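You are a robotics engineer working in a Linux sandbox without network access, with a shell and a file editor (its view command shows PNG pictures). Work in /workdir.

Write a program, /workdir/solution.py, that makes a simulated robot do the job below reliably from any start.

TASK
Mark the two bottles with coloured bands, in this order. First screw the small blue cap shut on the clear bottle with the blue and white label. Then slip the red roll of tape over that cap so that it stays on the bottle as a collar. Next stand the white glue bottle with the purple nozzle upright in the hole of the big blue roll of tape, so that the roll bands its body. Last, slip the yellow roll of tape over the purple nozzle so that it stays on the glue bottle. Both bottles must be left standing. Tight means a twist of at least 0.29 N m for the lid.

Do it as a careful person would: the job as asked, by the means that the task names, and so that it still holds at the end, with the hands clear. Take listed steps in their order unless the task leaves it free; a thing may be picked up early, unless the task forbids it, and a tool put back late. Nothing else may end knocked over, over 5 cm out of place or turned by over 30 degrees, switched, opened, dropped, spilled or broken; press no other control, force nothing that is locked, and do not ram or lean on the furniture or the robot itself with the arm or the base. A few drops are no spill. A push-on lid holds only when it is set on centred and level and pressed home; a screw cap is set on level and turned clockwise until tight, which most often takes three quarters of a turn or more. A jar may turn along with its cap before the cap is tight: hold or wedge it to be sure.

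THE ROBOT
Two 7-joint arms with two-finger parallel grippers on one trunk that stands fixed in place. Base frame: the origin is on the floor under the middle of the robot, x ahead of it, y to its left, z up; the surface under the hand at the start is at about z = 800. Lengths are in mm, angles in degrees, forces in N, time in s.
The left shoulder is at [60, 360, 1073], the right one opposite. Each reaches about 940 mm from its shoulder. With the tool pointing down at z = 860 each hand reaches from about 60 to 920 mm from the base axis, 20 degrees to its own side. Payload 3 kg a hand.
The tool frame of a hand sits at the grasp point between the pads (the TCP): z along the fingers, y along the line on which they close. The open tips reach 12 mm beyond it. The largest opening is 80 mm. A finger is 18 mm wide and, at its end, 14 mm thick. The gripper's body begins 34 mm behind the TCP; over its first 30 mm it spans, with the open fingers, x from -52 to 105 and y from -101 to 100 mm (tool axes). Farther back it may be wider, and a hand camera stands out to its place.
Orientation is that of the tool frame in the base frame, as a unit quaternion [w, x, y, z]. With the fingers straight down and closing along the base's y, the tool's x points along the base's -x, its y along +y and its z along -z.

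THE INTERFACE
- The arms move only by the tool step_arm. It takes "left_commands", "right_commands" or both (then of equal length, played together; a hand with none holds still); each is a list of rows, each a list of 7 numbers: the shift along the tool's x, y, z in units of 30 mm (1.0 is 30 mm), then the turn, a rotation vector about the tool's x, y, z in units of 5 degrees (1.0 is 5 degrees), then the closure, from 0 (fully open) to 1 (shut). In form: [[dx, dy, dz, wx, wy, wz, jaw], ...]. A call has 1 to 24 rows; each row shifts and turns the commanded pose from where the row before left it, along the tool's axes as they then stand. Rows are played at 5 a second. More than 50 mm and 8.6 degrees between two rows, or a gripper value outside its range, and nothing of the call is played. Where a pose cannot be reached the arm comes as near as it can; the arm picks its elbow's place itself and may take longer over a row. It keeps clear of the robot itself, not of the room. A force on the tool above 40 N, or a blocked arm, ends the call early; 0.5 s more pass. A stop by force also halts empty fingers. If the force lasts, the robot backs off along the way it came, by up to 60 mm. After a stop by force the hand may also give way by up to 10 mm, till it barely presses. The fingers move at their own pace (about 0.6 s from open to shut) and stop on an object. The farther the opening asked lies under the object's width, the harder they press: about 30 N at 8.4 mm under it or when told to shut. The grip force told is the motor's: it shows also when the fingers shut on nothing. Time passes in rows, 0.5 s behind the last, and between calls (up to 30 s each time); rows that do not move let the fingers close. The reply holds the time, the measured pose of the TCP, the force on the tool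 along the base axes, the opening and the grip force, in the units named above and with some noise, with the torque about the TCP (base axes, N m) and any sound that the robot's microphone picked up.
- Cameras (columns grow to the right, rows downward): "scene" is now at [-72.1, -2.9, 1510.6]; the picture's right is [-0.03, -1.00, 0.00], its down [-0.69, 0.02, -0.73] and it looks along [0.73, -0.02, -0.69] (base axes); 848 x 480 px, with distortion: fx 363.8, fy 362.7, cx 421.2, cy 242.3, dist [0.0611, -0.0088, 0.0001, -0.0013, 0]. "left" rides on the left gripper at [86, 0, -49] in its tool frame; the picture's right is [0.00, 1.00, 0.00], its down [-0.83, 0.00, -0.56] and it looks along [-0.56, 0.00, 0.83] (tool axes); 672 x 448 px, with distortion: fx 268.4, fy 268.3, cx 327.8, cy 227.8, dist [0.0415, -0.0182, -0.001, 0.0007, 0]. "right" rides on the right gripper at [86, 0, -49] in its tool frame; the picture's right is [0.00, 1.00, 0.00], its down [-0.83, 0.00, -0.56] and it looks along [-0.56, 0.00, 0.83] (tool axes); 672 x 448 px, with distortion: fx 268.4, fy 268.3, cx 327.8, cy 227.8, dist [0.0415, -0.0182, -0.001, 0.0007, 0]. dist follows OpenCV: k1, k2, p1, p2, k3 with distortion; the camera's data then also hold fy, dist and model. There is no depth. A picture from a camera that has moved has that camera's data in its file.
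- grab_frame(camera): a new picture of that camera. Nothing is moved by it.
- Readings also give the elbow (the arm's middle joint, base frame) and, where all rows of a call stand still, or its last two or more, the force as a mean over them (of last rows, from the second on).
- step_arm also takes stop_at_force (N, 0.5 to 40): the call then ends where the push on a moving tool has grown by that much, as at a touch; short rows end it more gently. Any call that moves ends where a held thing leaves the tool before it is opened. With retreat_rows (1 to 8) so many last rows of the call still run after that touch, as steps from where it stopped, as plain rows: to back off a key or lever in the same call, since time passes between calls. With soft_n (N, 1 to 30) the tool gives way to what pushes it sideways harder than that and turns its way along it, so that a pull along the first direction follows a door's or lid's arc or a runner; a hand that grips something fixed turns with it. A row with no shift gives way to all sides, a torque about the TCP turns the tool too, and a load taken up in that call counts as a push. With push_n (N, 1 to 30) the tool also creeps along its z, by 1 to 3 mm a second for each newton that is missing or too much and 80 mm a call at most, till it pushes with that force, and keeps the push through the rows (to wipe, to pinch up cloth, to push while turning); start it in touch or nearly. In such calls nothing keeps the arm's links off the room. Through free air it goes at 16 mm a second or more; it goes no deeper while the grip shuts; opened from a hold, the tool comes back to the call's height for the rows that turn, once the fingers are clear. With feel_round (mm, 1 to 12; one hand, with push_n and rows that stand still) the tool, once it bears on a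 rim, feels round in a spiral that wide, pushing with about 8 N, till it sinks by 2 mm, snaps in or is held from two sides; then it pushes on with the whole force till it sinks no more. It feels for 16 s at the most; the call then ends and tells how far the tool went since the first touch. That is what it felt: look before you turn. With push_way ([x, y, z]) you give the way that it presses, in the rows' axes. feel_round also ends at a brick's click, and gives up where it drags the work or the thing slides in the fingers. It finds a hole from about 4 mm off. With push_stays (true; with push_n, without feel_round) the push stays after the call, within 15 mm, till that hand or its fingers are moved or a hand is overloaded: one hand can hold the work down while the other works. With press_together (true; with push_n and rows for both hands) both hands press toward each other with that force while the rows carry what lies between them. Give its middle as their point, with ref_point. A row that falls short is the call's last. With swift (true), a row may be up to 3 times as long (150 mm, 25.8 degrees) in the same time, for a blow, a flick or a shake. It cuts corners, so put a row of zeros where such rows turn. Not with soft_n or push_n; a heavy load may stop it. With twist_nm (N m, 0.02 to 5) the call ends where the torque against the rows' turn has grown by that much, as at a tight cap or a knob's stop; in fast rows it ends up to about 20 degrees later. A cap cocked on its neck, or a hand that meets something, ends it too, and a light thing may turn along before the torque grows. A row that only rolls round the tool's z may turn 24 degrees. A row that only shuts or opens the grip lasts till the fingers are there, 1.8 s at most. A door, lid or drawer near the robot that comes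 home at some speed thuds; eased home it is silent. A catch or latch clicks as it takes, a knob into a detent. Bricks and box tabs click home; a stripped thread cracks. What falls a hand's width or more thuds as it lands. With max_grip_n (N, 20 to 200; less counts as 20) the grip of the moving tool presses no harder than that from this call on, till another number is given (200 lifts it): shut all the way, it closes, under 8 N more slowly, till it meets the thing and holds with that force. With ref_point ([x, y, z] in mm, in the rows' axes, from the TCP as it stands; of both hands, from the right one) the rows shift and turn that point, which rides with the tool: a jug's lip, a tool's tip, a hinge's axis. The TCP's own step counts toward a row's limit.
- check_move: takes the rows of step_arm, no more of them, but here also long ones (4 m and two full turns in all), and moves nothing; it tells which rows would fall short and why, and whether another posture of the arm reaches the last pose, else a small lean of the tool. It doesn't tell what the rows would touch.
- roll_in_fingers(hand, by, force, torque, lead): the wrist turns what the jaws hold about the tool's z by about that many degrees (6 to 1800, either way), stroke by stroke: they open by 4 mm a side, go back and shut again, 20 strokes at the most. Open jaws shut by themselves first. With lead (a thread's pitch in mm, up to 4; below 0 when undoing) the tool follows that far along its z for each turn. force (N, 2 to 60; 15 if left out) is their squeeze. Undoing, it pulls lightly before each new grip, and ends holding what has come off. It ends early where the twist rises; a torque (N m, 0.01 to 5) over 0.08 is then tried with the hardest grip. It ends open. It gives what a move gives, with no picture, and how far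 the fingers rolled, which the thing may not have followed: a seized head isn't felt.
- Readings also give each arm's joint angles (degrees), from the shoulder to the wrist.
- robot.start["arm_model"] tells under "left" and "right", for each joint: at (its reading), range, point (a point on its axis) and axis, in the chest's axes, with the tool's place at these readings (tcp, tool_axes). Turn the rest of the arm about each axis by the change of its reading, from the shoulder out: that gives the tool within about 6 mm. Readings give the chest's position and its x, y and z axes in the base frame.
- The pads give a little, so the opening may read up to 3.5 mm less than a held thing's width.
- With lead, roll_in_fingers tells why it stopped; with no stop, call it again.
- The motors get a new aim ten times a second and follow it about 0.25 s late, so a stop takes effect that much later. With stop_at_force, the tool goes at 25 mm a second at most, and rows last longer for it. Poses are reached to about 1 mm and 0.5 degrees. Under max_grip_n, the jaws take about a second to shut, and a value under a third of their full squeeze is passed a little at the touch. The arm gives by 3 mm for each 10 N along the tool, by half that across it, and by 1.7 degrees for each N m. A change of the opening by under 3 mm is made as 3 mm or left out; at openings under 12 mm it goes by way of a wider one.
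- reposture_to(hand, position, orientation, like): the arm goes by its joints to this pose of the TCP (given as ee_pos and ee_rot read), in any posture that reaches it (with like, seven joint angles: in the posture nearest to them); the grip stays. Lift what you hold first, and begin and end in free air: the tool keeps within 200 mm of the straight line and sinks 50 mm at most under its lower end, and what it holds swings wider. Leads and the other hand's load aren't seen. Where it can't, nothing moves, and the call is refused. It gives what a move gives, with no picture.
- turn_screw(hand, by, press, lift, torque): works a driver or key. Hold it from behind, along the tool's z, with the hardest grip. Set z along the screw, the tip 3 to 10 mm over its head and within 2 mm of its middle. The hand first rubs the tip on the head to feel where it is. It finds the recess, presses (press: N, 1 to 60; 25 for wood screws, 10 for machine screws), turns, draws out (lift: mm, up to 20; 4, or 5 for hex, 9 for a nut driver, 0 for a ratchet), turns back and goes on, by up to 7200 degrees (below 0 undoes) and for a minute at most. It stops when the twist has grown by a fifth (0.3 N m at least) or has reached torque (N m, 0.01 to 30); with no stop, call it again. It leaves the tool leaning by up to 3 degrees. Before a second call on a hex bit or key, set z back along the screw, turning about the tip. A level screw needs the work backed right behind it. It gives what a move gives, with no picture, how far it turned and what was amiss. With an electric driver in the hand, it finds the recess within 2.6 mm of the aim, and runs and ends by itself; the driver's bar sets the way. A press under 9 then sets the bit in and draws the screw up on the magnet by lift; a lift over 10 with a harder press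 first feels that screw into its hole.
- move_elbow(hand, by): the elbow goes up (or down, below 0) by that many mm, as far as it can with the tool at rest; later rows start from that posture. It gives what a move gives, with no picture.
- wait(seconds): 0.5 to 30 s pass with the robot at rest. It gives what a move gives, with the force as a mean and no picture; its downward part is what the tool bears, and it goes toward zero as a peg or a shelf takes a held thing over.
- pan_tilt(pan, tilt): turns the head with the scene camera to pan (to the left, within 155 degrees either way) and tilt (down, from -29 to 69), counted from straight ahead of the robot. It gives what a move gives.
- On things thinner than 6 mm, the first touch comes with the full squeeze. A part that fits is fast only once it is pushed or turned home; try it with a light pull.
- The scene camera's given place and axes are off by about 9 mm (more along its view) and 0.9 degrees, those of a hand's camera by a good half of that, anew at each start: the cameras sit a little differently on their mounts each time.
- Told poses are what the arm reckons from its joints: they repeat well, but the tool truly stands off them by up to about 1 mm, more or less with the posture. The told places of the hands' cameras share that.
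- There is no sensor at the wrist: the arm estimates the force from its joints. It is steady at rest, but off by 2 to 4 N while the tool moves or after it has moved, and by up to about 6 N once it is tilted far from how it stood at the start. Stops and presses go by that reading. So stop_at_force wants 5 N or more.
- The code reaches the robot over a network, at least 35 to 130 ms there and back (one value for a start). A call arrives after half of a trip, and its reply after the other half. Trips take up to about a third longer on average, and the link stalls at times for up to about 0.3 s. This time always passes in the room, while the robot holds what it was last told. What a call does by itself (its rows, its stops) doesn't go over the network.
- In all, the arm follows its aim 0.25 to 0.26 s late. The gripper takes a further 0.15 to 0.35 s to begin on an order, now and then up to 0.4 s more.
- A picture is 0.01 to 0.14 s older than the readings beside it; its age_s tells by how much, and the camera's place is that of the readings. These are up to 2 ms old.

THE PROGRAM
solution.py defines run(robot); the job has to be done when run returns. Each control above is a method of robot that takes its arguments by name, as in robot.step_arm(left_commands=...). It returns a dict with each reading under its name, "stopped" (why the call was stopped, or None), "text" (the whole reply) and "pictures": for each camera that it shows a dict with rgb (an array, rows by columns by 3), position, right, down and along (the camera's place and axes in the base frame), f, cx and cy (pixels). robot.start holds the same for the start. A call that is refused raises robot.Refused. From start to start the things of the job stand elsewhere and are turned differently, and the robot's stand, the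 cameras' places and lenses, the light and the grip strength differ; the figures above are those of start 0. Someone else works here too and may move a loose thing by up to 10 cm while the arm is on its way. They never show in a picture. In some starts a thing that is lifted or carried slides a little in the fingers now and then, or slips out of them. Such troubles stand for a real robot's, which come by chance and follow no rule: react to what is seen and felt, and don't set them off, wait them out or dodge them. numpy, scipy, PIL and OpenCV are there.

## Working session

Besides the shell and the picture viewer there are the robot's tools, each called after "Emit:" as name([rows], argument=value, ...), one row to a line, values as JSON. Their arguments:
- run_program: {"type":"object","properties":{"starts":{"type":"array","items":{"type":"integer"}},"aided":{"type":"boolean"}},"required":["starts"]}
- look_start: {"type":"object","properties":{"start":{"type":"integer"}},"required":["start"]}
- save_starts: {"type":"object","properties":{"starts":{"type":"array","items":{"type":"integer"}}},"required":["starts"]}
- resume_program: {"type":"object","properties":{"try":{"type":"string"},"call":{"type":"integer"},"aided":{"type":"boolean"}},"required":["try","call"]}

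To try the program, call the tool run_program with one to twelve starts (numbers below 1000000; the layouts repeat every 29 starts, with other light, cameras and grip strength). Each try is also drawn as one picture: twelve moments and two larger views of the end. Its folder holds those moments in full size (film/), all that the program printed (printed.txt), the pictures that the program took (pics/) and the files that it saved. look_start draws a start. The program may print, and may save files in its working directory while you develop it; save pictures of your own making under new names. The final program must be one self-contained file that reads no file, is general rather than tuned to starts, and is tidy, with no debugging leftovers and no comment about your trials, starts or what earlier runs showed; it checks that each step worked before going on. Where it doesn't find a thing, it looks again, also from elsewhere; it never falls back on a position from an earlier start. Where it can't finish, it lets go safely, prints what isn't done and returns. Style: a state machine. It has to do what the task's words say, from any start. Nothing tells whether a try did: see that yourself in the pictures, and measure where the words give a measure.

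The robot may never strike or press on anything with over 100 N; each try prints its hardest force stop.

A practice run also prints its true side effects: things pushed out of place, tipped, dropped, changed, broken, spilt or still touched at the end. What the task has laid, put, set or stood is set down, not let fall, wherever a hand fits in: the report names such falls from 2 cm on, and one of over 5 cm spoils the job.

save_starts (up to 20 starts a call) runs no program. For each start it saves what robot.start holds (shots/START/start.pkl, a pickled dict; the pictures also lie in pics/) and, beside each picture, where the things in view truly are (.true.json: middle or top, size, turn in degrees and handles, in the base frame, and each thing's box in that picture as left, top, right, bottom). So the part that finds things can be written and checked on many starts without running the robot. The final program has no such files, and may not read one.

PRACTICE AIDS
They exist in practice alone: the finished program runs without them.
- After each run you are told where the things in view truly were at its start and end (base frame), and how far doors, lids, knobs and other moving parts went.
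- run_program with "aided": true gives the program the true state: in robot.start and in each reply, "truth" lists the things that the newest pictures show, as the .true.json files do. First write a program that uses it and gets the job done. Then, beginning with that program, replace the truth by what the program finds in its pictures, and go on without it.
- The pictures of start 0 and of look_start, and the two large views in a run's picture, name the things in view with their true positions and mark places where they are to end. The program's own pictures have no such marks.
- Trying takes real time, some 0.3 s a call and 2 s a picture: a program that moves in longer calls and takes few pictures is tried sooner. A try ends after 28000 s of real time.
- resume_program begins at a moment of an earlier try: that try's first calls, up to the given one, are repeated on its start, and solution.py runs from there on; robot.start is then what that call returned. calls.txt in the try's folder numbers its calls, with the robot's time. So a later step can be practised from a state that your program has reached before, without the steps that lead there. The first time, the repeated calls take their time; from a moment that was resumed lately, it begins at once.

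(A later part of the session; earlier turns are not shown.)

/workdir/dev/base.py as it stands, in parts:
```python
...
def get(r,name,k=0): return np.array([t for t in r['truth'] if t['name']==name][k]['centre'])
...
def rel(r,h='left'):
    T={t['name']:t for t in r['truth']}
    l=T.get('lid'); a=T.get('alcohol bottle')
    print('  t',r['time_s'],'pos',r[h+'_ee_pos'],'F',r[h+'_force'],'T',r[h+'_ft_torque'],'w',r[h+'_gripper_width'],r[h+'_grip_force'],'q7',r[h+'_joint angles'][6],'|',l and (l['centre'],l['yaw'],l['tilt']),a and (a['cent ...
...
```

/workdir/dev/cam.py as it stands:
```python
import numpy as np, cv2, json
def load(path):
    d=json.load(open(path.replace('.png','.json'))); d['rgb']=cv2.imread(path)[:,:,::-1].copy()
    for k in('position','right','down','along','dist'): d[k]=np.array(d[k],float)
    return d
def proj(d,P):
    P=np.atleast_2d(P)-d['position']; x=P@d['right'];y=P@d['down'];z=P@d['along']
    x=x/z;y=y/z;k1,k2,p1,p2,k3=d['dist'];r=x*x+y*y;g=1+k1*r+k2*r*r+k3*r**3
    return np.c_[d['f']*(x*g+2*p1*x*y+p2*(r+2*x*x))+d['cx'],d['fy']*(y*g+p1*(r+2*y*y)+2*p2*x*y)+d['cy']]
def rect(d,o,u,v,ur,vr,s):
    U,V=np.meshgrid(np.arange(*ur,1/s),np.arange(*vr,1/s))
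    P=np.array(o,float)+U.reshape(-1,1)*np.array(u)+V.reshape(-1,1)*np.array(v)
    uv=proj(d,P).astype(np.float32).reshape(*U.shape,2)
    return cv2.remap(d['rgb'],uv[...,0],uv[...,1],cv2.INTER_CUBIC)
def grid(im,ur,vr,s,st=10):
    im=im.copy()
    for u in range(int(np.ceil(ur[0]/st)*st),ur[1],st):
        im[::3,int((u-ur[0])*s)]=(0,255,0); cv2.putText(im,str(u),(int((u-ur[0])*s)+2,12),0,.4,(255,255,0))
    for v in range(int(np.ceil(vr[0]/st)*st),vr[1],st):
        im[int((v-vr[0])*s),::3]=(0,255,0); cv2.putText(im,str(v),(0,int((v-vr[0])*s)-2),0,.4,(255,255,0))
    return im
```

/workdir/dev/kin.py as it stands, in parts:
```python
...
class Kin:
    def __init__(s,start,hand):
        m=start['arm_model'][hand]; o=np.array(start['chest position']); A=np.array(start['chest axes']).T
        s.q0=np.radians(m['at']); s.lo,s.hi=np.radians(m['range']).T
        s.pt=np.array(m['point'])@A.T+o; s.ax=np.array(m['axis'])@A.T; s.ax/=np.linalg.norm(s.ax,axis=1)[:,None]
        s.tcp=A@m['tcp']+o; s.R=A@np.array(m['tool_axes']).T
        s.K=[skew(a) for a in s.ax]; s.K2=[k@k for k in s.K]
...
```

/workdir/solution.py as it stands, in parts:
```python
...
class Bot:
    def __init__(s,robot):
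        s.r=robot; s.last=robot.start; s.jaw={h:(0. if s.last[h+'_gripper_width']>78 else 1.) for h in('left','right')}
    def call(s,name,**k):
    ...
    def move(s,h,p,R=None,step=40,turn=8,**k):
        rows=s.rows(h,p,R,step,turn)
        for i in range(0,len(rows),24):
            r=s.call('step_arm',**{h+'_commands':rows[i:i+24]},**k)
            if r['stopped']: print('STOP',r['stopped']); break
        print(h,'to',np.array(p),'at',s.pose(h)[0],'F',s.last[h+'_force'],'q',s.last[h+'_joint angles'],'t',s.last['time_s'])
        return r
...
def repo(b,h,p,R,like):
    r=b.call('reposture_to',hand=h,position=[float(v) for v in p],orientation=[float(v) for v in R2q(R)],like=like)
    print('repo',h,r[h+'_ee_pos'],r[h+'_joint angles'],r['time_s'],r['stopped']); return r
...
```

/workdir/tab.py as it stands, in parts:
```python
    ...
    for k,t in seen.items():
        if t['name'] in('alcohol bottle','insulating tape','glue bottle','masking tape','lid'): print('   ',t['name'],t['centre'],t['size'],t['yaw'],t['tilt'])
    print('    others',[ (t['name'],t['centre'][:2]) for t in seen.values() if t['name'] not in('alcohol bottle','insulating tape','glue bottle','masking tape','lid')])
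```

View /workdir/v/a.png

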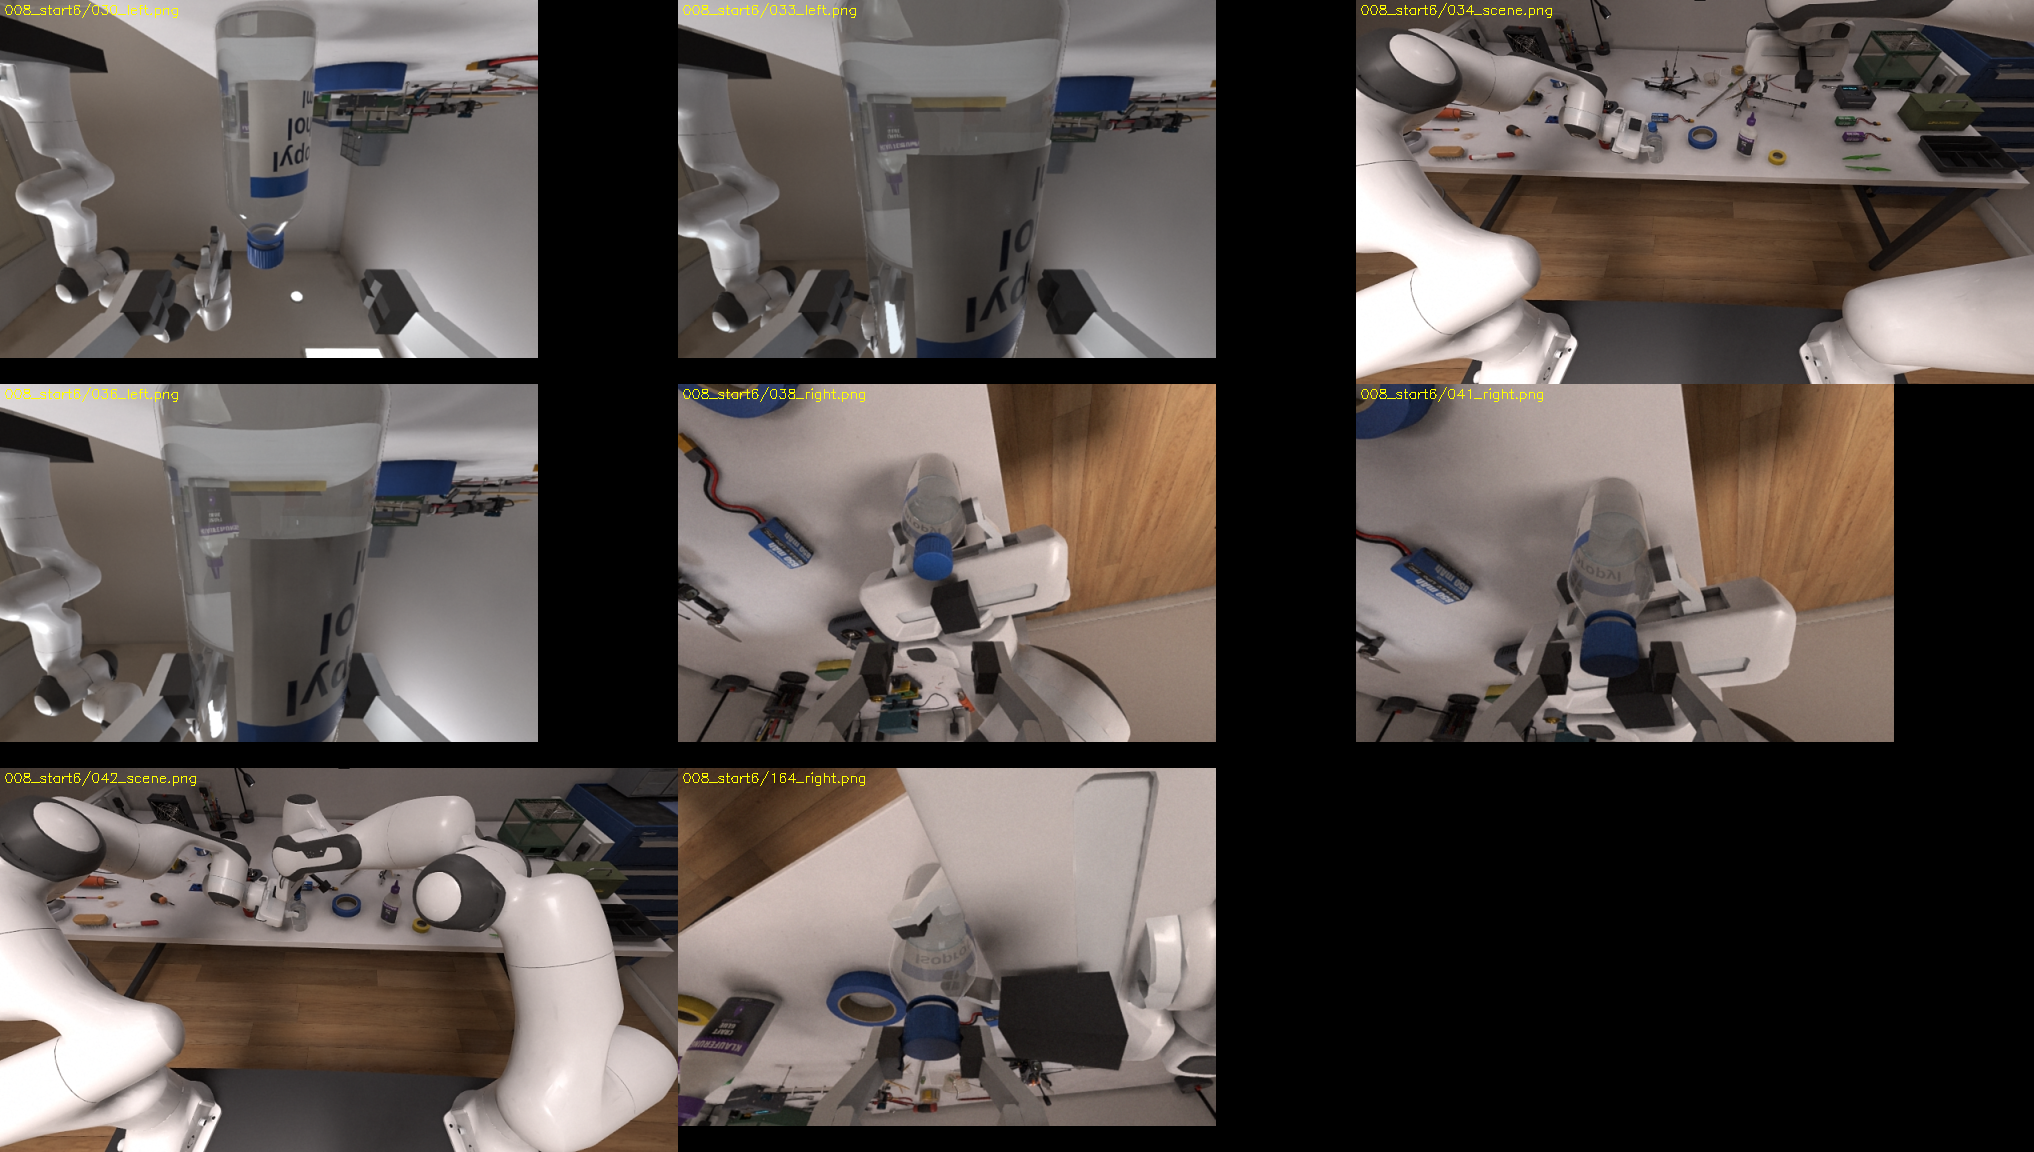

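```bash
mkdir -p /workdir/src; cd /workdir; cat > src/00_head.py <<'E'
"""Band two bottles: screw the cap on, collar it, stand the glue in the big roll, band its nozzle.

The job is a state machine (class Job). Things are found with the hand cameras by fitting the
outlines of round bodies to colour edges. Grasps are chosen with a model of the arms that keeps
them clear of everything seen. Lengths are in mm, angles in degrees, all in the base frame.
"""
import itertools
from dataclasses import dataclass, replace

import cv2
import numpy as np
from scipy.optimize import least_squares
from scipy.spatial.transform import Rotation

TABLE = 800.0
UP = np.array([0.0, 0.0, 1.0])
HANDS = ("left", "right")


def unit(v):
    return v / np.linalg.norm(v)


def turned(vector):
    """The rotation matrix of a rotation vector in degrees."""
    return cv2.Rodrigues(np.radians(np.asarray(vector, float)))[0]


def turn_of(matrix):
    """The rotation vector, in degrees, of a rotation matrix."""
    return Rotation.from_matrix(matrix).as_rotvec(degrees=True)


def tool_axes(yaw, lean=0.0):
    """Tool axes with the camera looking towards yaw and the fingers leant that way from straight down."""
    return turned([0, 0, yaw]) @ turned([0, -lean, 0]) @ np.diag([-1.0, 1.0, -1.0])


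def at_height(xy, z):
    return np.array([xy[0], xy[1], z], float)


def apart(a, b):
    """The level distance between two points."""
    return float(np.hypot(a[0] - b[0], a[1] - b[1]))


def bearing(a, b):
    """The level direction from a to b."""
    return float(np.degrees(np.arctan2(b[1] - a[1], b[0] - a[0])))

E
cat > src/10_vision.py <<'E'

# ---------------------------------------------------------------------------------- seeing

@dataclass(frozen=True)
class Shape:
    """The coloured part of a round thing: convex pieces made of (radius, height) circles."""
    colour: str
    pieces: tuple
    face: tuple             # inner radius, outer radius and height of the face seen from above
    hole: bool = False      # the face's inner rim is a sharp colour edge too


SHAPES = {
    "cap": Shape("blue", (((14.0, 0), (14.0, 15.2), (13.2, 16.2)),), (0, 14, 16)),
    "neck": Shape("blue", (((14.2, 130.0), (14.2, 132.2)),), (11.3, 14.2, 131)),
    "capped": Shape("blue", (((14.2, 130.0), (14.0, 151.4), (13.2, 152.4)),), (0, 14, 152)),
    "red": Shape("red", (((31.0, 0), (31.0, 19)),), (20.3, 31, 19), True),
    "yellow": Shape("yellow", (((31.0, 0), (31.0, 19)),), (20.3, 31, 19), True),
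    "big": Shape("blue", (((56.0, 0), (56.0, 25)),), (40.3, 56, 25), True),
    "glue": Shape("purple", (((13.7, 134.5), (13.7, 149), (7, 152.5)), ((6.5, 152.5), (3.4, 175))), (0, 13.7, 150)),
}
AROUND = np.linspace(0, 2 * np.pi, 60, endpoint=False)


def circle(radius, height):
    return np.c_[radius * np.cos(AROUND), radius * np.sin(AROUND), np.full(len(AROUND), height)]


def sample(image, uv):
    uv = uv.astype(np.float32)
    if uv.ndim == 2:
        return sample(image, uv[None])[0]
    return cv2.remap(image, uv[..., 0], uv[..., 1], cv2.INTER_LINEAR, borderMode=cv2.BORDER_REPLICATE)


@dataclass
class Pose:
    """Where a round thing is: the middle of its foot and its own axes (z along its length)."""
    foot: np.ndarray
    axes: np.ndarray

    @classmethod
    def upright(cls, xy, z=TABLE):
        return cls(at_height(xy, z), np.eye(3))

    @property
    def tilt(self):
        return float(np.degrees(np.arccos(np.clip(self.axes[2, 2], -1, 1))))

    def points(self, own):
        return own @ self.axes.T + self.foot

    def nudged(self, step, pivot=0.0):
        """Shifted by step[:3] and tilted by step[3:] about the point at that height on its axis."""
        axes = self.axes @ turned([step[3], step[4], 0])
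        return Pose(self.foot + step[:3] + pivot * (self.axes[:, 2] - axes[:, 2]), axes)


class View:
    """One picture with its camera; mount is the correction of the camera's told place."""

    def __init__(self, picture, mount):
        self.picture = picture
        self.told = np.array([picture["right"], picture["down"], picture["along"]], float)
        self.position, self.axes = self.corrected(mount)
        rgb = cv2.GaussianBlur(picture["rgb"].astype(np.float32), (0, 0), 0.7)
        self.rgb = rgb / self.white(rgb)
        self.hidden = np.zeros(rgb.shape[:2], np.uint8)
        self.maps = {}

    @staticmethod
    def white(rgb):
        """The colour of the bench: the brighter half of the nearly grey pixels."""
        pixels = rgb[::4, ::4].reshape(-1, 3)
        top = pixels.max(1)
        chroma = (top - pixels.min(1)) / (top + 1)
        lit = top > 0.45 * np.percentile(top, 97)
        grey = pixels[lit & (chroma <= max(0.3, np.percentile(chroma[lit], 20)))]
        return np.median(grey[grey.sum(1) >= np.median(grey.sum(1))], axis=0) + 1

    def corrected(self, mount):
        return self.picture["position"] + mount[:3] @ self.told, turned(mount[3:]) @ self.told

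    def project(self, points, mount=None):
        """Pixels of base-frame points; those behind the camera land far outside the picture."""
        position, axes = (self.position, self.axes) if mount is None else self.corrected(mount)
        p = self.picture
        local = (points - position) @ axes.T
        depth = np.maximum(local[..., 2], 1e-3)
        x, y = np.clip(local[..., 0] / depth, -1.9, 1.9), np.clip(local[..., 1] / depth, -1.4, 1.4)
        k1, k2, p1, p2, k3 = p["dist"]
        r2 = np.minimum(x * x + y * y, 2.6)
        gain = 1 + r2 * (k1 + r2 * (k2 + r2 * k3))
        return np.stack([p["f"] * (x * gain + 2 * p1 * x * y + p2 * (r2 + 2 * x * x)) + p["cx"],
                         p["fy"] * (y * gain + 2 * p2 * x * y + p1 * (r2 + 2 * y * y)) + p["cy"]], -1)

    def shows(self, uv, border=4):
        rows, cols = self.hidden.shape
        inside = (uv[..., 0] > border) & (uv[..., 0] < cols - 1 - border) \
            & (uv[..., 1] > border) & (uv[..., 1] < rows - 1 - border)
        return inside & (sample(self.hidden, uv) == 0)

    def hide(self, points):
        """Marks what lies behind the convex body round these points as not to be seen."""
        hull = cv2.convexHull(np.round(self.project(points)).astype(np.int32))
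        cv2.fillConvexPoly(self.hidden, hull, 255)
        cv2.polylines(self.hidden, [hull], True, 255, 5)

    def colour(self, name):
        """How much of a colour each pixel holds: as an amount (for edges) and from 0 to 1."""
        if name not in self.maps:
            r, g, b = self.rgb.transpose(2, 0, 1)
            amount, full = {
                "blue": lambda: (np.minimum(b - r, 5 * (g - r)), 0.45),
                "red": lambda: (r - np.maximum(g, b) - np.maximum(g - b, 0), 0.45),
                "yellow": lambda: (np.minimum(g - b, 3 * (g - b) - 3 * (r - g)), 0.50),
                "purple": lambda: (np.minimum(r, b) - g, 0.20),
            }[name]()
            amount = np.maximum(amount, 0)
            self.maps[name] = amount, np.minimum(amount / (self.rgb.max(2) + 0.08) / full, 1)
        return self.maps[name]

    def outline(self, shape, pose):
        """Points on the thing's outline in its own frame, and the picture's outward normals there."""
        hulls, parts = [], []
        for piece in shape.pieces:
            own = np.vstack([circle(*c) for c in piece])
            uv = self.project(pose.points(own)).astype(np.float32)
            order = cv2.convexHull(uv, returnPoints=False)[:, 0]
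            order = np.r_[order, order[0]]
            along = np.r_[0, np.cumsum(np.linalg.norm(np.diff(uv[order], axis=0), axis=1))]
            steps = np.linspace(0, along[-1], int(np.clip(along[-1] / 2, 24, 100)), endpoint=False)
            parts.append(np.stack([np.interp(steps, along, own[order, k]) for k in range(3)], 1))
            hulls.append(uv[order])
        if shape.hole:
            parts.append(circle(shape.face[0], shape.face[2]))
        points, normals = [], []
        for i, own in enumerate(parts):
            uv = self.project(pose.points(own))
            tangent = np.roll(uv, -1, 0) - np.roll(uv, 1, 0)
            normal = tangent[:, ::-1] * [1, -1] / (np.linalg.norm(tangent, axis=1)[:, None] + 1e-9)
            normal *= np.sign(np.sum(normal * (uv - uv.mean(0)))) * (1 if i < len(hulls) else -1)
            keep = self.shows(uv)
            for j, hull in enumerate(hulls):
                if i < len(hulls) and i != j:
                    keep &= np.array([cv2.pointPolygonTest(hull, tuple(p), True) < -1 for p in uv])
            points.append(own[keep])
            normals.append(normal[keep])
        points = np.vstack(points)
        return points, np.vstack(normals), len(points) / sum(map(len, parts))

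    def edges(self, colour, uv, normals, reach):
        """Where the colour ends along each normal, within reach pixels, and whether it ends at all."""
        amount, share = self.colour(colour)
        offsets = np.arange(-reach - 2, reach + 2.01, 0.5)
        grid = uv[:, None] + offsets[None, :, None] * normals[:, None]
        profile, held = sample(amount, grid), sample(share, grid)
        fall = np.maximum(profile[:, :-2] - profile[:, 2:], 0)
        offsets = offsets[1:-1]
        best = np.argmax((fall * np.exp(-0.5 * (offsets / reach) ** 2))[:, 3:-3], axis=1) + 3
        rows = np.arange(len(uv))
        near = best[:, None] + np.arange(-3, 4)
        weight = fall[rows[:, None], near] ** 2 + 1e-12
        shift = (weight * offsets[near]).sum(1) / weight.sum(1)
        inner, outer = held[rows, best - 2], held[rows, best + 4]
        return uv + shift[:, None] * normals, (inner > 0.25) & (outer < 0.7 * inner)

    def fit(self, name, guess, slack, reach=8.0):
        """Fits a shape near a guess; slack is how far shift (3) and tilt (2) may be off. May give None."""
        shape, slack = SHAPES[name], np.asarray(slack, float)
        pivot = np.mean([height for _, height in shape.pieces[0]])
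        step = np.zeros(5)
        for span in (reach, reach, max(0.6 * reach, 3), max(0.3 * reach, 3), 2.5, 2.0):
            own, normals, in_view = self.outline(shape, guess.nudged(step, pivot))
            if len(own) < 12:
                return None
            found, good = self.edges(shape.colour, self.project(guess.nudged(step, pivot).points(own)), normals, span)
            if good.sum() < 8:
                return None

            def misses(s):
                return np.sum((self.project(guess.nudged(s, pivot).points(own)) - found) * normals, 1)

            miss = misses(step)
            slope = np.stack([(misses(step + 0.1 * e) - miss) / 0.1 for e in np.eye(5)], 1)
            change = np.zeros(5)
            for _ in range(4):
                weight = 0.3 * good / (1 + ((miss + slope @ change) / (0.35 * span)) ** 2) ** 2
                change = -np.linalg.solve(slope.T @ (weight[:, None] * slope) + np.diag(slack ** -2),
                                          slope.T @ (weight * miss) + step / slack ** 2)
            step = step + change
        pose = guess.nudged(step, pivot)
        good &= np.abs(miss + slope @ change) < 1.3
        face = self.project(pose.points(circle((shape.face[0] + shape.face[1]) / 2, shape.face[2])))
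        filled = sample(self.colour(shape.colour)[1], face)[self.shows(face)]
        quality = good.mean() * (np.mean(filled > 0.25) if len(filled) else 1)
        return Sighting(name, pose, float(quality), in_view, self, own[good], normals[good], found[good])

    def candidates(self, name, foot, middle, half, count):
        """The likeliest places of an upright thing with its foot at that height, within a box."""
        shape = SHAPES[name]
        inner, outer, height = shape.face
        cell = 1.0 if outer - inner < 5 else 2.0
        xs, ys = (np.arange(m - h - outer, m + h + outer, cell) for m, h in zip(middle, half))
        uv = self.project(np.stack(np.broadcast_arrays(xs[:, None], ys[None], foot + height), -1))
        flat = sample(self.colour(shape.colour)[1], uv) * self.shows(uv, 0)
        ticks = np.arange(-int(outer / cell) - 4, int(outer / cell) + 5) * cell
        radius = np.hypot(ticks[:, None], ticks[None])
        face = (radius >= inner) & (radius <= outer)
        round_it = (radius > outer + cell) & (radius <= outer + 4 * cell)
        kernel = face / face.sum() - 0.7 * round_it / round_it.sum()
        if inner:
            within = (radius < inner - cell) & (radius > inner - 5 * cell)
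            kernel -= 0.5 * within / within.sum()
        score = cv2.filter2D(flat.astype(np.float32), -1, kernel, borderType=cv2.BORDER_CONSTANT)
        places = []
        while len(places) < count and score.max() > 0.12:
            i, j = np.unravel_index(np.argmax(score), score.shape)
            places.append((xs[i], ys[j]))
            cv2.circle(score, (int(j), int(i)), int(outer / cell), 0, -1)
        return places

    def search(self, name, middle, half, foot=TABLE, rise=1.0):
        """Sightings of an upright thing within a box, the best first; rise is the slack of its height."""
        fits = [self.fit(name, Pose.upright(xy, foot), [20, 20, rise, 0.01, 0.01])
                for xy in self.candidates(name, foot, middle, half, 6)]
        return sorted((s for s in fits if s), key=lambda s: -s.worth)


@dataclass
class Sighting:
    name: str
    pose: Pose
    quality: float          # the share of the outline in view that lies on a colour edge
    in_view: float          # the share of the outline that the picture can show
    view: View
    own: np.ndarray         # the matched outline points, their normals and the edges found
    normals: np.ndarray
    found: np.ndarray

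    @property
    def worth(self):
        return self.quality * min(1.0, 0.3 + self.in_view)

E
cat > dev/vt.py <<'E'
import sys,glob,json,time; sys.path.insert(0,'dev')
exec(open('src/00_head.py').read()+open('src/10_vision.py').read())
from cam import load
def tname(t):
    n=t['name']
    if n=='insulating tape': return 'red' if t['centre'][1]>0 else 'yellow'
    return {'alcohol bottle':'neck','glue bottle':'glue','masking tape':'big','lid':'cap'}.get(n)
def draw(v,ss,sc=1):
    im=cv2.resize(v.picture['rgb'][:,:,::-1],None,fx=sc,fy=sc,interpolation=cv2.INTER_CUBIC)
    for s in ss:
        own,n,_=v.outline(SHAPES[s.name],s.pose)
        for p in v.project(s.pose.points(own)): cv2.circle(im,tuple(np.round((p+.5)*sc-.5).astype(int)),0,(0,0,255),-1)
        for p in s.found: cv2.circle(im,tuple(np.round((p+.5)*sc-.5).astype(int)),0,(0,255,0),-1)
        if len(s.found): cv2.putText(im,f'{s.name} {s.quality:.2f}',tuple((s.found.min(0)*sc).astype(int)),0,.4,(0,255,255))
    return im
if __name__=='__main__':
  for st in range(19):
    T={}
    for c in ('scene','left','right'):
        for t in json.load(open(f'shots/{st}/pics/000_{c}.true.json'))['things']:
            if tname(t): T[tname(t)]=np.array(t['centre'][:2])
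    for c in('left','right'):
        v=View(load(f'shots/{st}/pics/000_{c}.png'),np.zeros(6)); out=[]; t0=time.time()
        for n in('cap','neck','red','yellow','big','glue'):
            ss=v.search(n,(780,0),(280,700),rise=6)
            g=[s for s in ss if n in T and apart(s.pose.foot,T[n])<30]; b=[s for s in ss if n not in T or apart(s.pose.foot,T[n])>=30]
            out.append(f"{n} {g[0].worth if g else 0:.2f}/{b[0].worth if b else 0:.2f}")
        print(st,c[0],' | '.join(out),round(time.time()-t0,1))
E
python3 dev/vt.py
```

```text
0 l cap 0.73/0.88 | neck 0.43/0.00 | red 1.00/0.06 | yellow 0.80/0.08 | big 0.66/0.00 | glue 1.00/0.00 0.5
0 r cap 0.69/0.63 | neck 0.48/0.09 | red 0.00/0.09 | yellow 1.00/0.16 | big 0.73/0.14 | glue 0.95/0.45 0.4
1 l cap 1.00/0.54 | neck 1.00/0.63 | red 1.00/0.08 | yellow 0.00/0.00 | big 0.80/0.12 | glue 0.00/0.00 0.3
1 r cap 0.69/0.40 | neck 0.42/0.00 | red 0.00/0.03 | yellow 1.00/0.17 | big 0.76/0.07 | glue 0.94/0.44 0.4
2 l cap 0.92/0.67 | neck 0.38/0.00 | red 1.00/0.07 | yellow 0.51/0.00 | big 0.93/0.00 | glue 0.64/0.16 0.4
2 r cap 0.61/0.70 | neck 0.00/0.80 | red 0.00/0.03 | yellow 0.82/0.17 | big 0.58/0.00 | glue 0.61/0.31 0.5
3 l cap 1.00/0.60 | neck 0.49/0.78 | red 1.00/0.09 | yellow 0.00/0.00 | big 0.58/0.12 | glue 0.97/0.08 0.4
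3 r cap 0.90/0.46 | neck 0.52/0.46 | red 1.00/0.10 | yellow 0.97/0.19 | big 1.00/0.00 | glue 0.97/0.45 0.4
4 l cap 0.74/0.50 | neck 0.88/0.55 | red 0.96/0.05 | yellow 1.00/0.00 | big 0.93/0.00 | glue 0.00/0.00 0.3
4 r cap 0.73/0.50 | neck 0.69/0.17 | red 0.00/0.13 | yellow 1.00/0.18 | big 0.80/0.00 | glue 0.88/0.32 0.4
5 l cap 0.75/0.54 | neck 1.00/0.45 | red 1.00/0.09 | yellow 0.00/0.00 | big 0.74/0.00 | glue 0.00/0.00 0.4
5 r cap 0.58/0.38 | neck 0.41/0.00 | red 0.00/0.06 | yellow 0.96/0.19 | big 0.89/0.05 | glue 0.99/0.35 0.4
6 l cap 1.00/0.52 | neck 1.00/0.54 | red 1.00/0.05 | yellow 0.00/0.03 | big 0.84/0.00 | glue 0.00/0.16 0.4
6 r cap 0.73/0.44 | neck 0.36/0.00 | red 0.98/0.10 | yellow 1.00/0.19 | big 0.95/0.03 | glue 0.98/0.40 0.5
7 l cap 0.66/0.56 | neck 0.84/0.50 | red 1.00/0.08 | yellow 0.96/0.17 | big 0.68/0.00 | glue 0.00/0.01 0.4
7 r cap 1.00/0.28 | neck 0.74/0.00 | red 0.00/0.06 | yellow 1.00/0.18 | big 0.77/0.00 | glue 0.90/0.35 0.5
8 l cap 0.96/0.50 | neck 0.79/0.46 | red 0.99/0.09 | yellow 0.00/0.12 | big 0.95/0.10 | glue 0.84/0.00 0.4
8 r cap 0.00/0.69 | neck 0.50/0.56 | red 0.64/0.07 | yellow 0.84/0.23 | big 0.95/0.00 | glue 0.99/0.39 0.4
9 l cap 0.76/0.75 | neck 0.00/0.00 | red 0.99/0.06 | yellow 0.00/0.00 | big 0.92/0.13 | glue 0.59/0.09 0.3
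9 r cap 1.00/0.52 | neck 0.48/0.64 | red 0.78/0.09 | yellow 0.99/0.21 | big 0.99/0.00 | glue 0.99/0.33 0.4
10 l cap 0.78/0.58 | neck 1.00/0.35 | red 1.00/0.06 | yellow 0.00/0.00 | big 0.72/0.00 | glue 0.62/0.00 0.4
10 r cap 0.79/0.31 | neck 0.47/0.00 | red 0.83/0.07 | yellow 1.00/0.16 | big 0.81/0.00 | glue 0.96/0.38 0.4
11 l cap 0.64/0.48 | neck 1.00/0.46 | red 1.00/0.06 | yellow 0.00/0.18 | big 0.94/0.00 | glue 0.00/0.00 0.3
11 r cap 0.97/0.54 | neck 0.59/0.00 | red 0.00/0.11 | yellow 1.00/0.19 | big 0.93/0.04 | glue 0.95/0.28 0.4
12 l cap 0.76/0.79 | neck 0.49/0.00 | red 1.00/0.06 | yellow 0.96/0.00 | big 0.75/0.00 | glue 0.90/0.09 0.4
12 r cap 0.87/0.25 | neck 0.66/0.15 | red 0.00/0.07 | yellow 1.00/0.14 | big 0.76/0.03 | glue 1.00/0.37 0.4
13 l cap 0.00/1.00 | neck 0.00/0.00 | red 1.00/0.06 | yellow 0.00/0.06 | big 1.00/0.00 | glue 1.00/0.16 0.4
13 r cap 0.00/0.81 | neck 0.00/0.00 | red 1.00/0.03 | yellow 1.00/0.19 | big 0.81/0.00 | glue 1.00/0.38 0.4
14 l cap 1.00/0.46 | neck 0.00/0.00 | red 1.00/0.06 | yellow 0.87/0.07 | big 0.82/0.06 | glue 1.00/0.15 0.4
14 r cap 1.00/0.39 | neck 0.46/0.00 | red 0.00/0.02 | yellow 1.00/0.19 | big 0.97/0.04 | glue 0.97/0.46 0.4
15 l cap 0.59/0.65 | neck 0.00/0.55 | red 0.98/0.05 | yellow 0.00/0.00 | big 0.79/0.06 | glue 0.00/0.00 0.4
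15 r cap 0.97/0.54 | neck 0.44/0.57 | red 1.00/0.09 | yellow 1.00/0.19 | big 0.81/0.07 | glue 1.00/0.36 0.4
16 l cap 0.63/0.50 | neck 1.00/0.54 | red 0.99/0.06 | yellow 0.00/0.00 | big 0.78/0.00 | glue 0.00/0.08 0.4
16 r cap 0.00/0.34 | neck 0.60/0.15 | red 0.00/0.09 | yellow 1.00/0.15 | big 0.71/0.03 | glue 1.00/0.22 0.5
17 l cap 0.96/0.54 | neck 0.47/0.61 | red 1.00/0.06 | yellow 0.00/0.00 | big 0.97/0.06 | glue 1.00/0.15 0.4
17 r cap 0.86/0.32 | neck 0.36/0.00 | red 0.00/0.06 | yellow 0.99/0.15 | big 0.71/0.06 | glue 0.96/0.33 0.4
18 l cap 1.00/0.58 | neck 0.00/0.00 | red 0.99/0.14 | yellow 0.71/0.22 | big 0.72/0.10 | glue 1.00/0.00 0.4
18 r cap 0.96/0.54 | neck 0.46/0.58 | red 1.00/0.11 | yellow 1.00/0.26 | big 0.92/0.00 | glue 1.00/0.51 0.4
```

```bash
cd /workdir; cat > src/20_arm.py <<'E'

# ---------------------------------------------------------------------------------- moving

def box_points(xs, ys, zs, gap=18.0):
    """Points on the faces of a box."""
    ticks = [np.linspace(a, b, int(np.ceil((b - a) / gap)) + 1) for a, b in (xs, ys, zs)]
    return np.array([p for p in itertools.product(*ticks) if any(v in (t[0], t[-1]) for v, t in zip(p, ticks))])


def finger_points(opening, side):
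    """Corners of one finger in the tool frame."""
    layers = ((11, 0, 14), (-9, 0, 15), (-24, 10, 25), (-35, 10, 25))
    return np.array([[x, side * (opening / 2 + y), z] for z, *ys in layers for y in ys for x in (-10, 10)], float)


def balls(points, radius):
    points = np.array(points, float)
    return np.c_[points, np.full(len(points), radius)]


# The gripper's body, the box on it, its camera and the last link, as balls in the tool frame.
HAND_BALLS = np.vstack([
    balls(box_points((-19, 19), (-98, 98), (-108, -38)), 4),
    balls(box_points((-50, -28), (-15, 15), (-80, -49)), 2),
    balls([(x, y, z) for x, z in ((105, -69), (94, -53), (75, -64), (87, -80), (55, -84)) for y in (-14, 0, 14)], 3),
    balls([(0, 0, z) for z in (-150, -185, -220, -255)], 46),
    balls([(x, y, -135) for x, y in ((0, -75), (0, 75), (-18, -45), (18, -45), (-18, 45), (18, 45))], 22),
])


class Setback(Exception):
    """A step did not go as planned; the state machine looks again and tries anew."""


class Link:
    """The robot's controls, keeping the newest readings."""

    def __init__(self, robot):
        self.robot, self.readings = robot, robot.start

    def call(self, control, **arguments):
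        try:
            self.readings = getattr(self.robot, control)(**arguments)
        except self.robot.Refused as refusal:
            raise Setback(f"{control} was refused: {refusal}") from None
        return self.readings

    def picture(self, camera):
        return self.robot.grab_frame(camera=camera)["pictures"][camera]


class Model:
    """Forward and inverse kinematics of one arm, for many postures at once."""

    def __init__(self, start, hand):
        told = start["arm_model"][hand]
        origin, chest = np.array(start["chest position"]), np.array(start["chest axes"])
        self.side = 1 if hand == "left" else -1
        self.rest, self.limits = np.array(told["at"]), np.array(told["range"])
        self.points = np.array(told["point"]) @ chest + origin
        self.axes = np.array([unit(a) for a in np.array(told["axis"]) @ chest])
        self.tcp, self.tool = np.array(told["tcp"]) @ chest + origin, (np.array(told["tool_axes"]) @ chest).T
        self.shoulder = self.points[0]

    def forward(self, q):
        """TCP, tool axes, and a point on each joint's axis with that axis."""
        frame, shift = np.tile(np.eye(3), (len(q), 1, 1)), np.zeros((len(q), 3))
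        points, axes = [], []
        for point, axis, angle in zip(self.points, self.axes, np.radians(q - self.rest).T):
            points.append(frame @ point + shift)
            axes.append(frame @ axis)
            cross = np.cross(np.eye(3), axis)
            angle = angle[:, None, None]
            frame = frame @ (np.eye(3) + np.sin(angle) * cross + (1 - np.cos(angle)) * (cross @ cross))
            shift = points[-1] - frame @ point
        return frame @ self.tcp + shift, frame @ self.tool, np.stack(points, 1), np.stack(axes, 1)

    def inverse(self, position, axes, seed, rounds=30):
        """Postures near the seeds that reach the poses, and whether each does so with room to spare."""
        q = np.array(seed, float)
        for _ in range(rounds):
            tcp, tool, points, joints = self.forward(q)
            miss = np.c_[(position - tcp) / 300, Rotation.from_matrix(axes @ tool.transpose(0, 2, 1)).as_rotvec()]
            slope = np.concatenate([np.cross(joints, tcp[:, None] - points) / 300, joints], 2)
            step = (slope @ np.linalg.solve(slope.transpose(0, 2, 1) @ slope + 1e-3 * np.eye(6), miss[..., None]))[..., 0]
            step = np.degrees(step)
            q += step * np.minimum(1, 15 / (np.abs(step).max(1) + 1e-9))[:, None]
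        room = np.minimum(q - self.limits[:, 0], self.limits[:, 1] - q).min(1)
        return q, (np.abs(miss).max(1) < 0.003) & (room > 7) & (q[:, 3] > 44)

    def body(self, q, opening):
        """Balls (x, y, z, radius) that cover the arm; the fingers' come first."""
        tcp, tool, points, joints = self.forward(q)
        own = np.vstack([balls(finger_points(opening, -1), 1), balls(finger_points(opening, 1), 1), HAND_BALLS])
        hand = np.einsum("nij,kj->nki", tool, own[:, :3]) + tcp[:, None]
        elbow, wrist = points[:, 3], points[:, 4]
        back = joints[:, 4] * np.sign(np.sum(joints[:, 4] * (elbow - wrist), 1))[:, None]
        bulge = -self.side * joints[:, 5]
        links = [(wrist, 62), (wrist + 70 * bulge, 64), (wrist + 70 * back + 70 * bulge, 55),
                 (wrist + 140 * back + 50 * bulge, 58), (wrist + 215 * back + 15 * bulge, 64), (wrist + 290 * back, 66),
                 (elbow + 50 * joints[:, 3], 70), (elbow - 50 * joints[:, 3], 70), (points[:, 2], 70)]
        centres = np.concatenate([hand, np.stack([c for c, _ in links], 1)], 1)
        radii = np.r_[own[:, 3], [r for _, r in links]]
        return np.concatenate([centres, np.broadcast_to(radii[None, :, None], (*centres.shape[:2], 1))], 2)

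    def top_seed(self, position, yaw):
        """An elbow-up posture for a grasp from above."""
        inward = -self.side * bearing(self.shoulder, position)
        return [inward - 4, 30, 5, 95, 0, 60, inward + self.side * yaw]


FINGER_BALLS = 2 * len(finger_points(0, 1))


def between(start, goals, pace, turn):
    """The poses along straight lines through the goals, at most pace mm and turn degrees apart."""
    poses = []
    for position, axes in goals:
        rotation = turn_of(start[1].T @ axes)
        count = int(np.ceil(max(np.linalg.norm(position - start[0]) / pace, np.linalg.norm(rotation) / turn, 1e-6)))
        for share in np.arange(1, count + 1) / count:
            poses.append((start[0] + share * (position - start[0]), start[1] @ turned(share * rotation)))
        start = position, axes
    return poses


class Arm:
    """One arm with its gripper and its camera."""

    def __init__(self, link, hand):
        self.link, self.hand = link, hand
        self.model = Model(link.readings, hand)
        self.side = self.model.side
        self.jaw = float(np.clip(1 - self.opening / 80, 0, 1))
        self.mount = np.zeros(6)

    def read(self, name):
        return np.array(self.link.readings[f"{self.hand}_{name}"], float)

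    @property
    def position(self):
        return self.read("ee_pos")

    @property
    def axes(self):
        return Rotation.from_quat(np.roll(self.read("ee_rot"), -1)).as_matrix()

    @property
    def joints(self):
        return self.read("joint angles")

    @property
    def opening(self):
        return float(self.read("gripper_width"))

    def play(self, rows, **options):
        """Plays rows of shift (mm) and turn (degrees) in the tool's axes; gives why it stopped early, if it did."""
        rows = [[*map(float, np.r_[row[:3] / 30, row[3:] / 5]), self.jaw] for row in np.array(rows, float)]
        for first in range(0, len(rows), 24):
            reply = self.link.call("step_arm", **{f"{self.hand}_commands": rows[first:first + 24]}, **options)
            if reply["stopped"]:
                return reply["stopped"]
        return None

    def follow(self, goals, pace=35.0, turn=8.0, **options):
        """Moves through the goal poses and comes to rest; gives why it stopped early, if it did."""
        poses = [(self.position, self.axes)]
        poses += between(poses[0], goals, pace, turn)
        rows = [np.r_[(p1 - p0) @ a0, turn_of(a0.T @ a1)] for (p0, a0), (p1, a1) in zip(poses, poses[1:])]
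        return self.play(rows + [np.zeros(6)], **options)

    def travel(self, goals, **options):
        """Like follow, for moves that must arrive."""
        stopped = self.follow(goals, **options)
        position, axes = goals[-1]
        if stopped or np.linalg.norm(self.position - position) > 10 or np.linalg.norm(turn_of(axes.T @ self.axes)) > 4:
            raise Setback(f"the {self.hand} hand did not arrive: {stopped or 'it fell short'}")

    def go(self, position, axes=None, **options):
        self.travel([(position, self.axes if axes is None else axes)], **options)

    def settle_at(self, position, axes, **options):
        """Goes to a pose and trims what is left of the error."""
        self.go(position, axes, **options)
        for _ in range(2):
            if np.linalg.norm(self.position - position) > 0.45:
                self.go(position, axes)

    def reposture(self, position, axes, like):
        quaternion = np.roll(Rotation.from_matrix(axes).as_quat(), 1)
        self.link.call("reposture_to", hand=self.hand, position=position.tolist(),
                       orientation=quaternion.tolist(), like=np.asarray(like, float).tolist())
        self.go(position, axes)

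    def set_jaws(self, opening):
        self.jaw = float(np.clip(1 - opening / 80, 0, 1))
        self.play([np.zeros(6)] * 2)

    def look(self):
        view = View(self.link.picture(self.hand), self.mount)
        for side in (-1, 1):
            corners = finger_points(self.opening, side) @ self.axes.T + self.position
            view.hide(corners[:8])
            view.hide(corners[4:])
        return view

E
cat > dev/survey_test.py <<'E'

import pickle
SURVEY=((600,330,1130,0,-15),(690,470,1050,-65,-10),(770,260,1030,-150,0),(730,40,1030,-60,-15),(660,60,1080,10,-10),(700,130,1030,70,0))
def run(robot):
    link=Link(robot); arms=[Arm(link,h) for h in HANDS]; out=[]
    for a in arms:
        a.go(np.array([450,a.side*420,1200.]),tool_axes(0)); print(a.position,a.joints)
    for a in arms:
        for x,y,z,yaw,lean in SURVEY:
            p=np.array([x,a.side*y,z],float); R=tool_axes(a.side*yaw,lean)
            q,ok=a.model.inverse(p[None],R[None],[a.model.top_seed(p,a.side*yaw)])
            try: a.go(p,R)
            except Setback as e: print(e)
            print(a.hand,p,a.position-p,a.joints,q[0].round(),ok,link.readings['time_s'])
            v=a.look(); out.append((a.hand,v.picture,v.hidden))
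        a.go(np.array([450,a.side*420,1200.]),tool_axes(0)); print(a.position,a.joints)
    pickle.dump((out,robot.start['truth']),open('survey.pkl','wb'))
E
cat src/00_head.py src/10_vision.py src/20_arm.py dev/survey_test.py > solution.py
```

```text
(no output)
```

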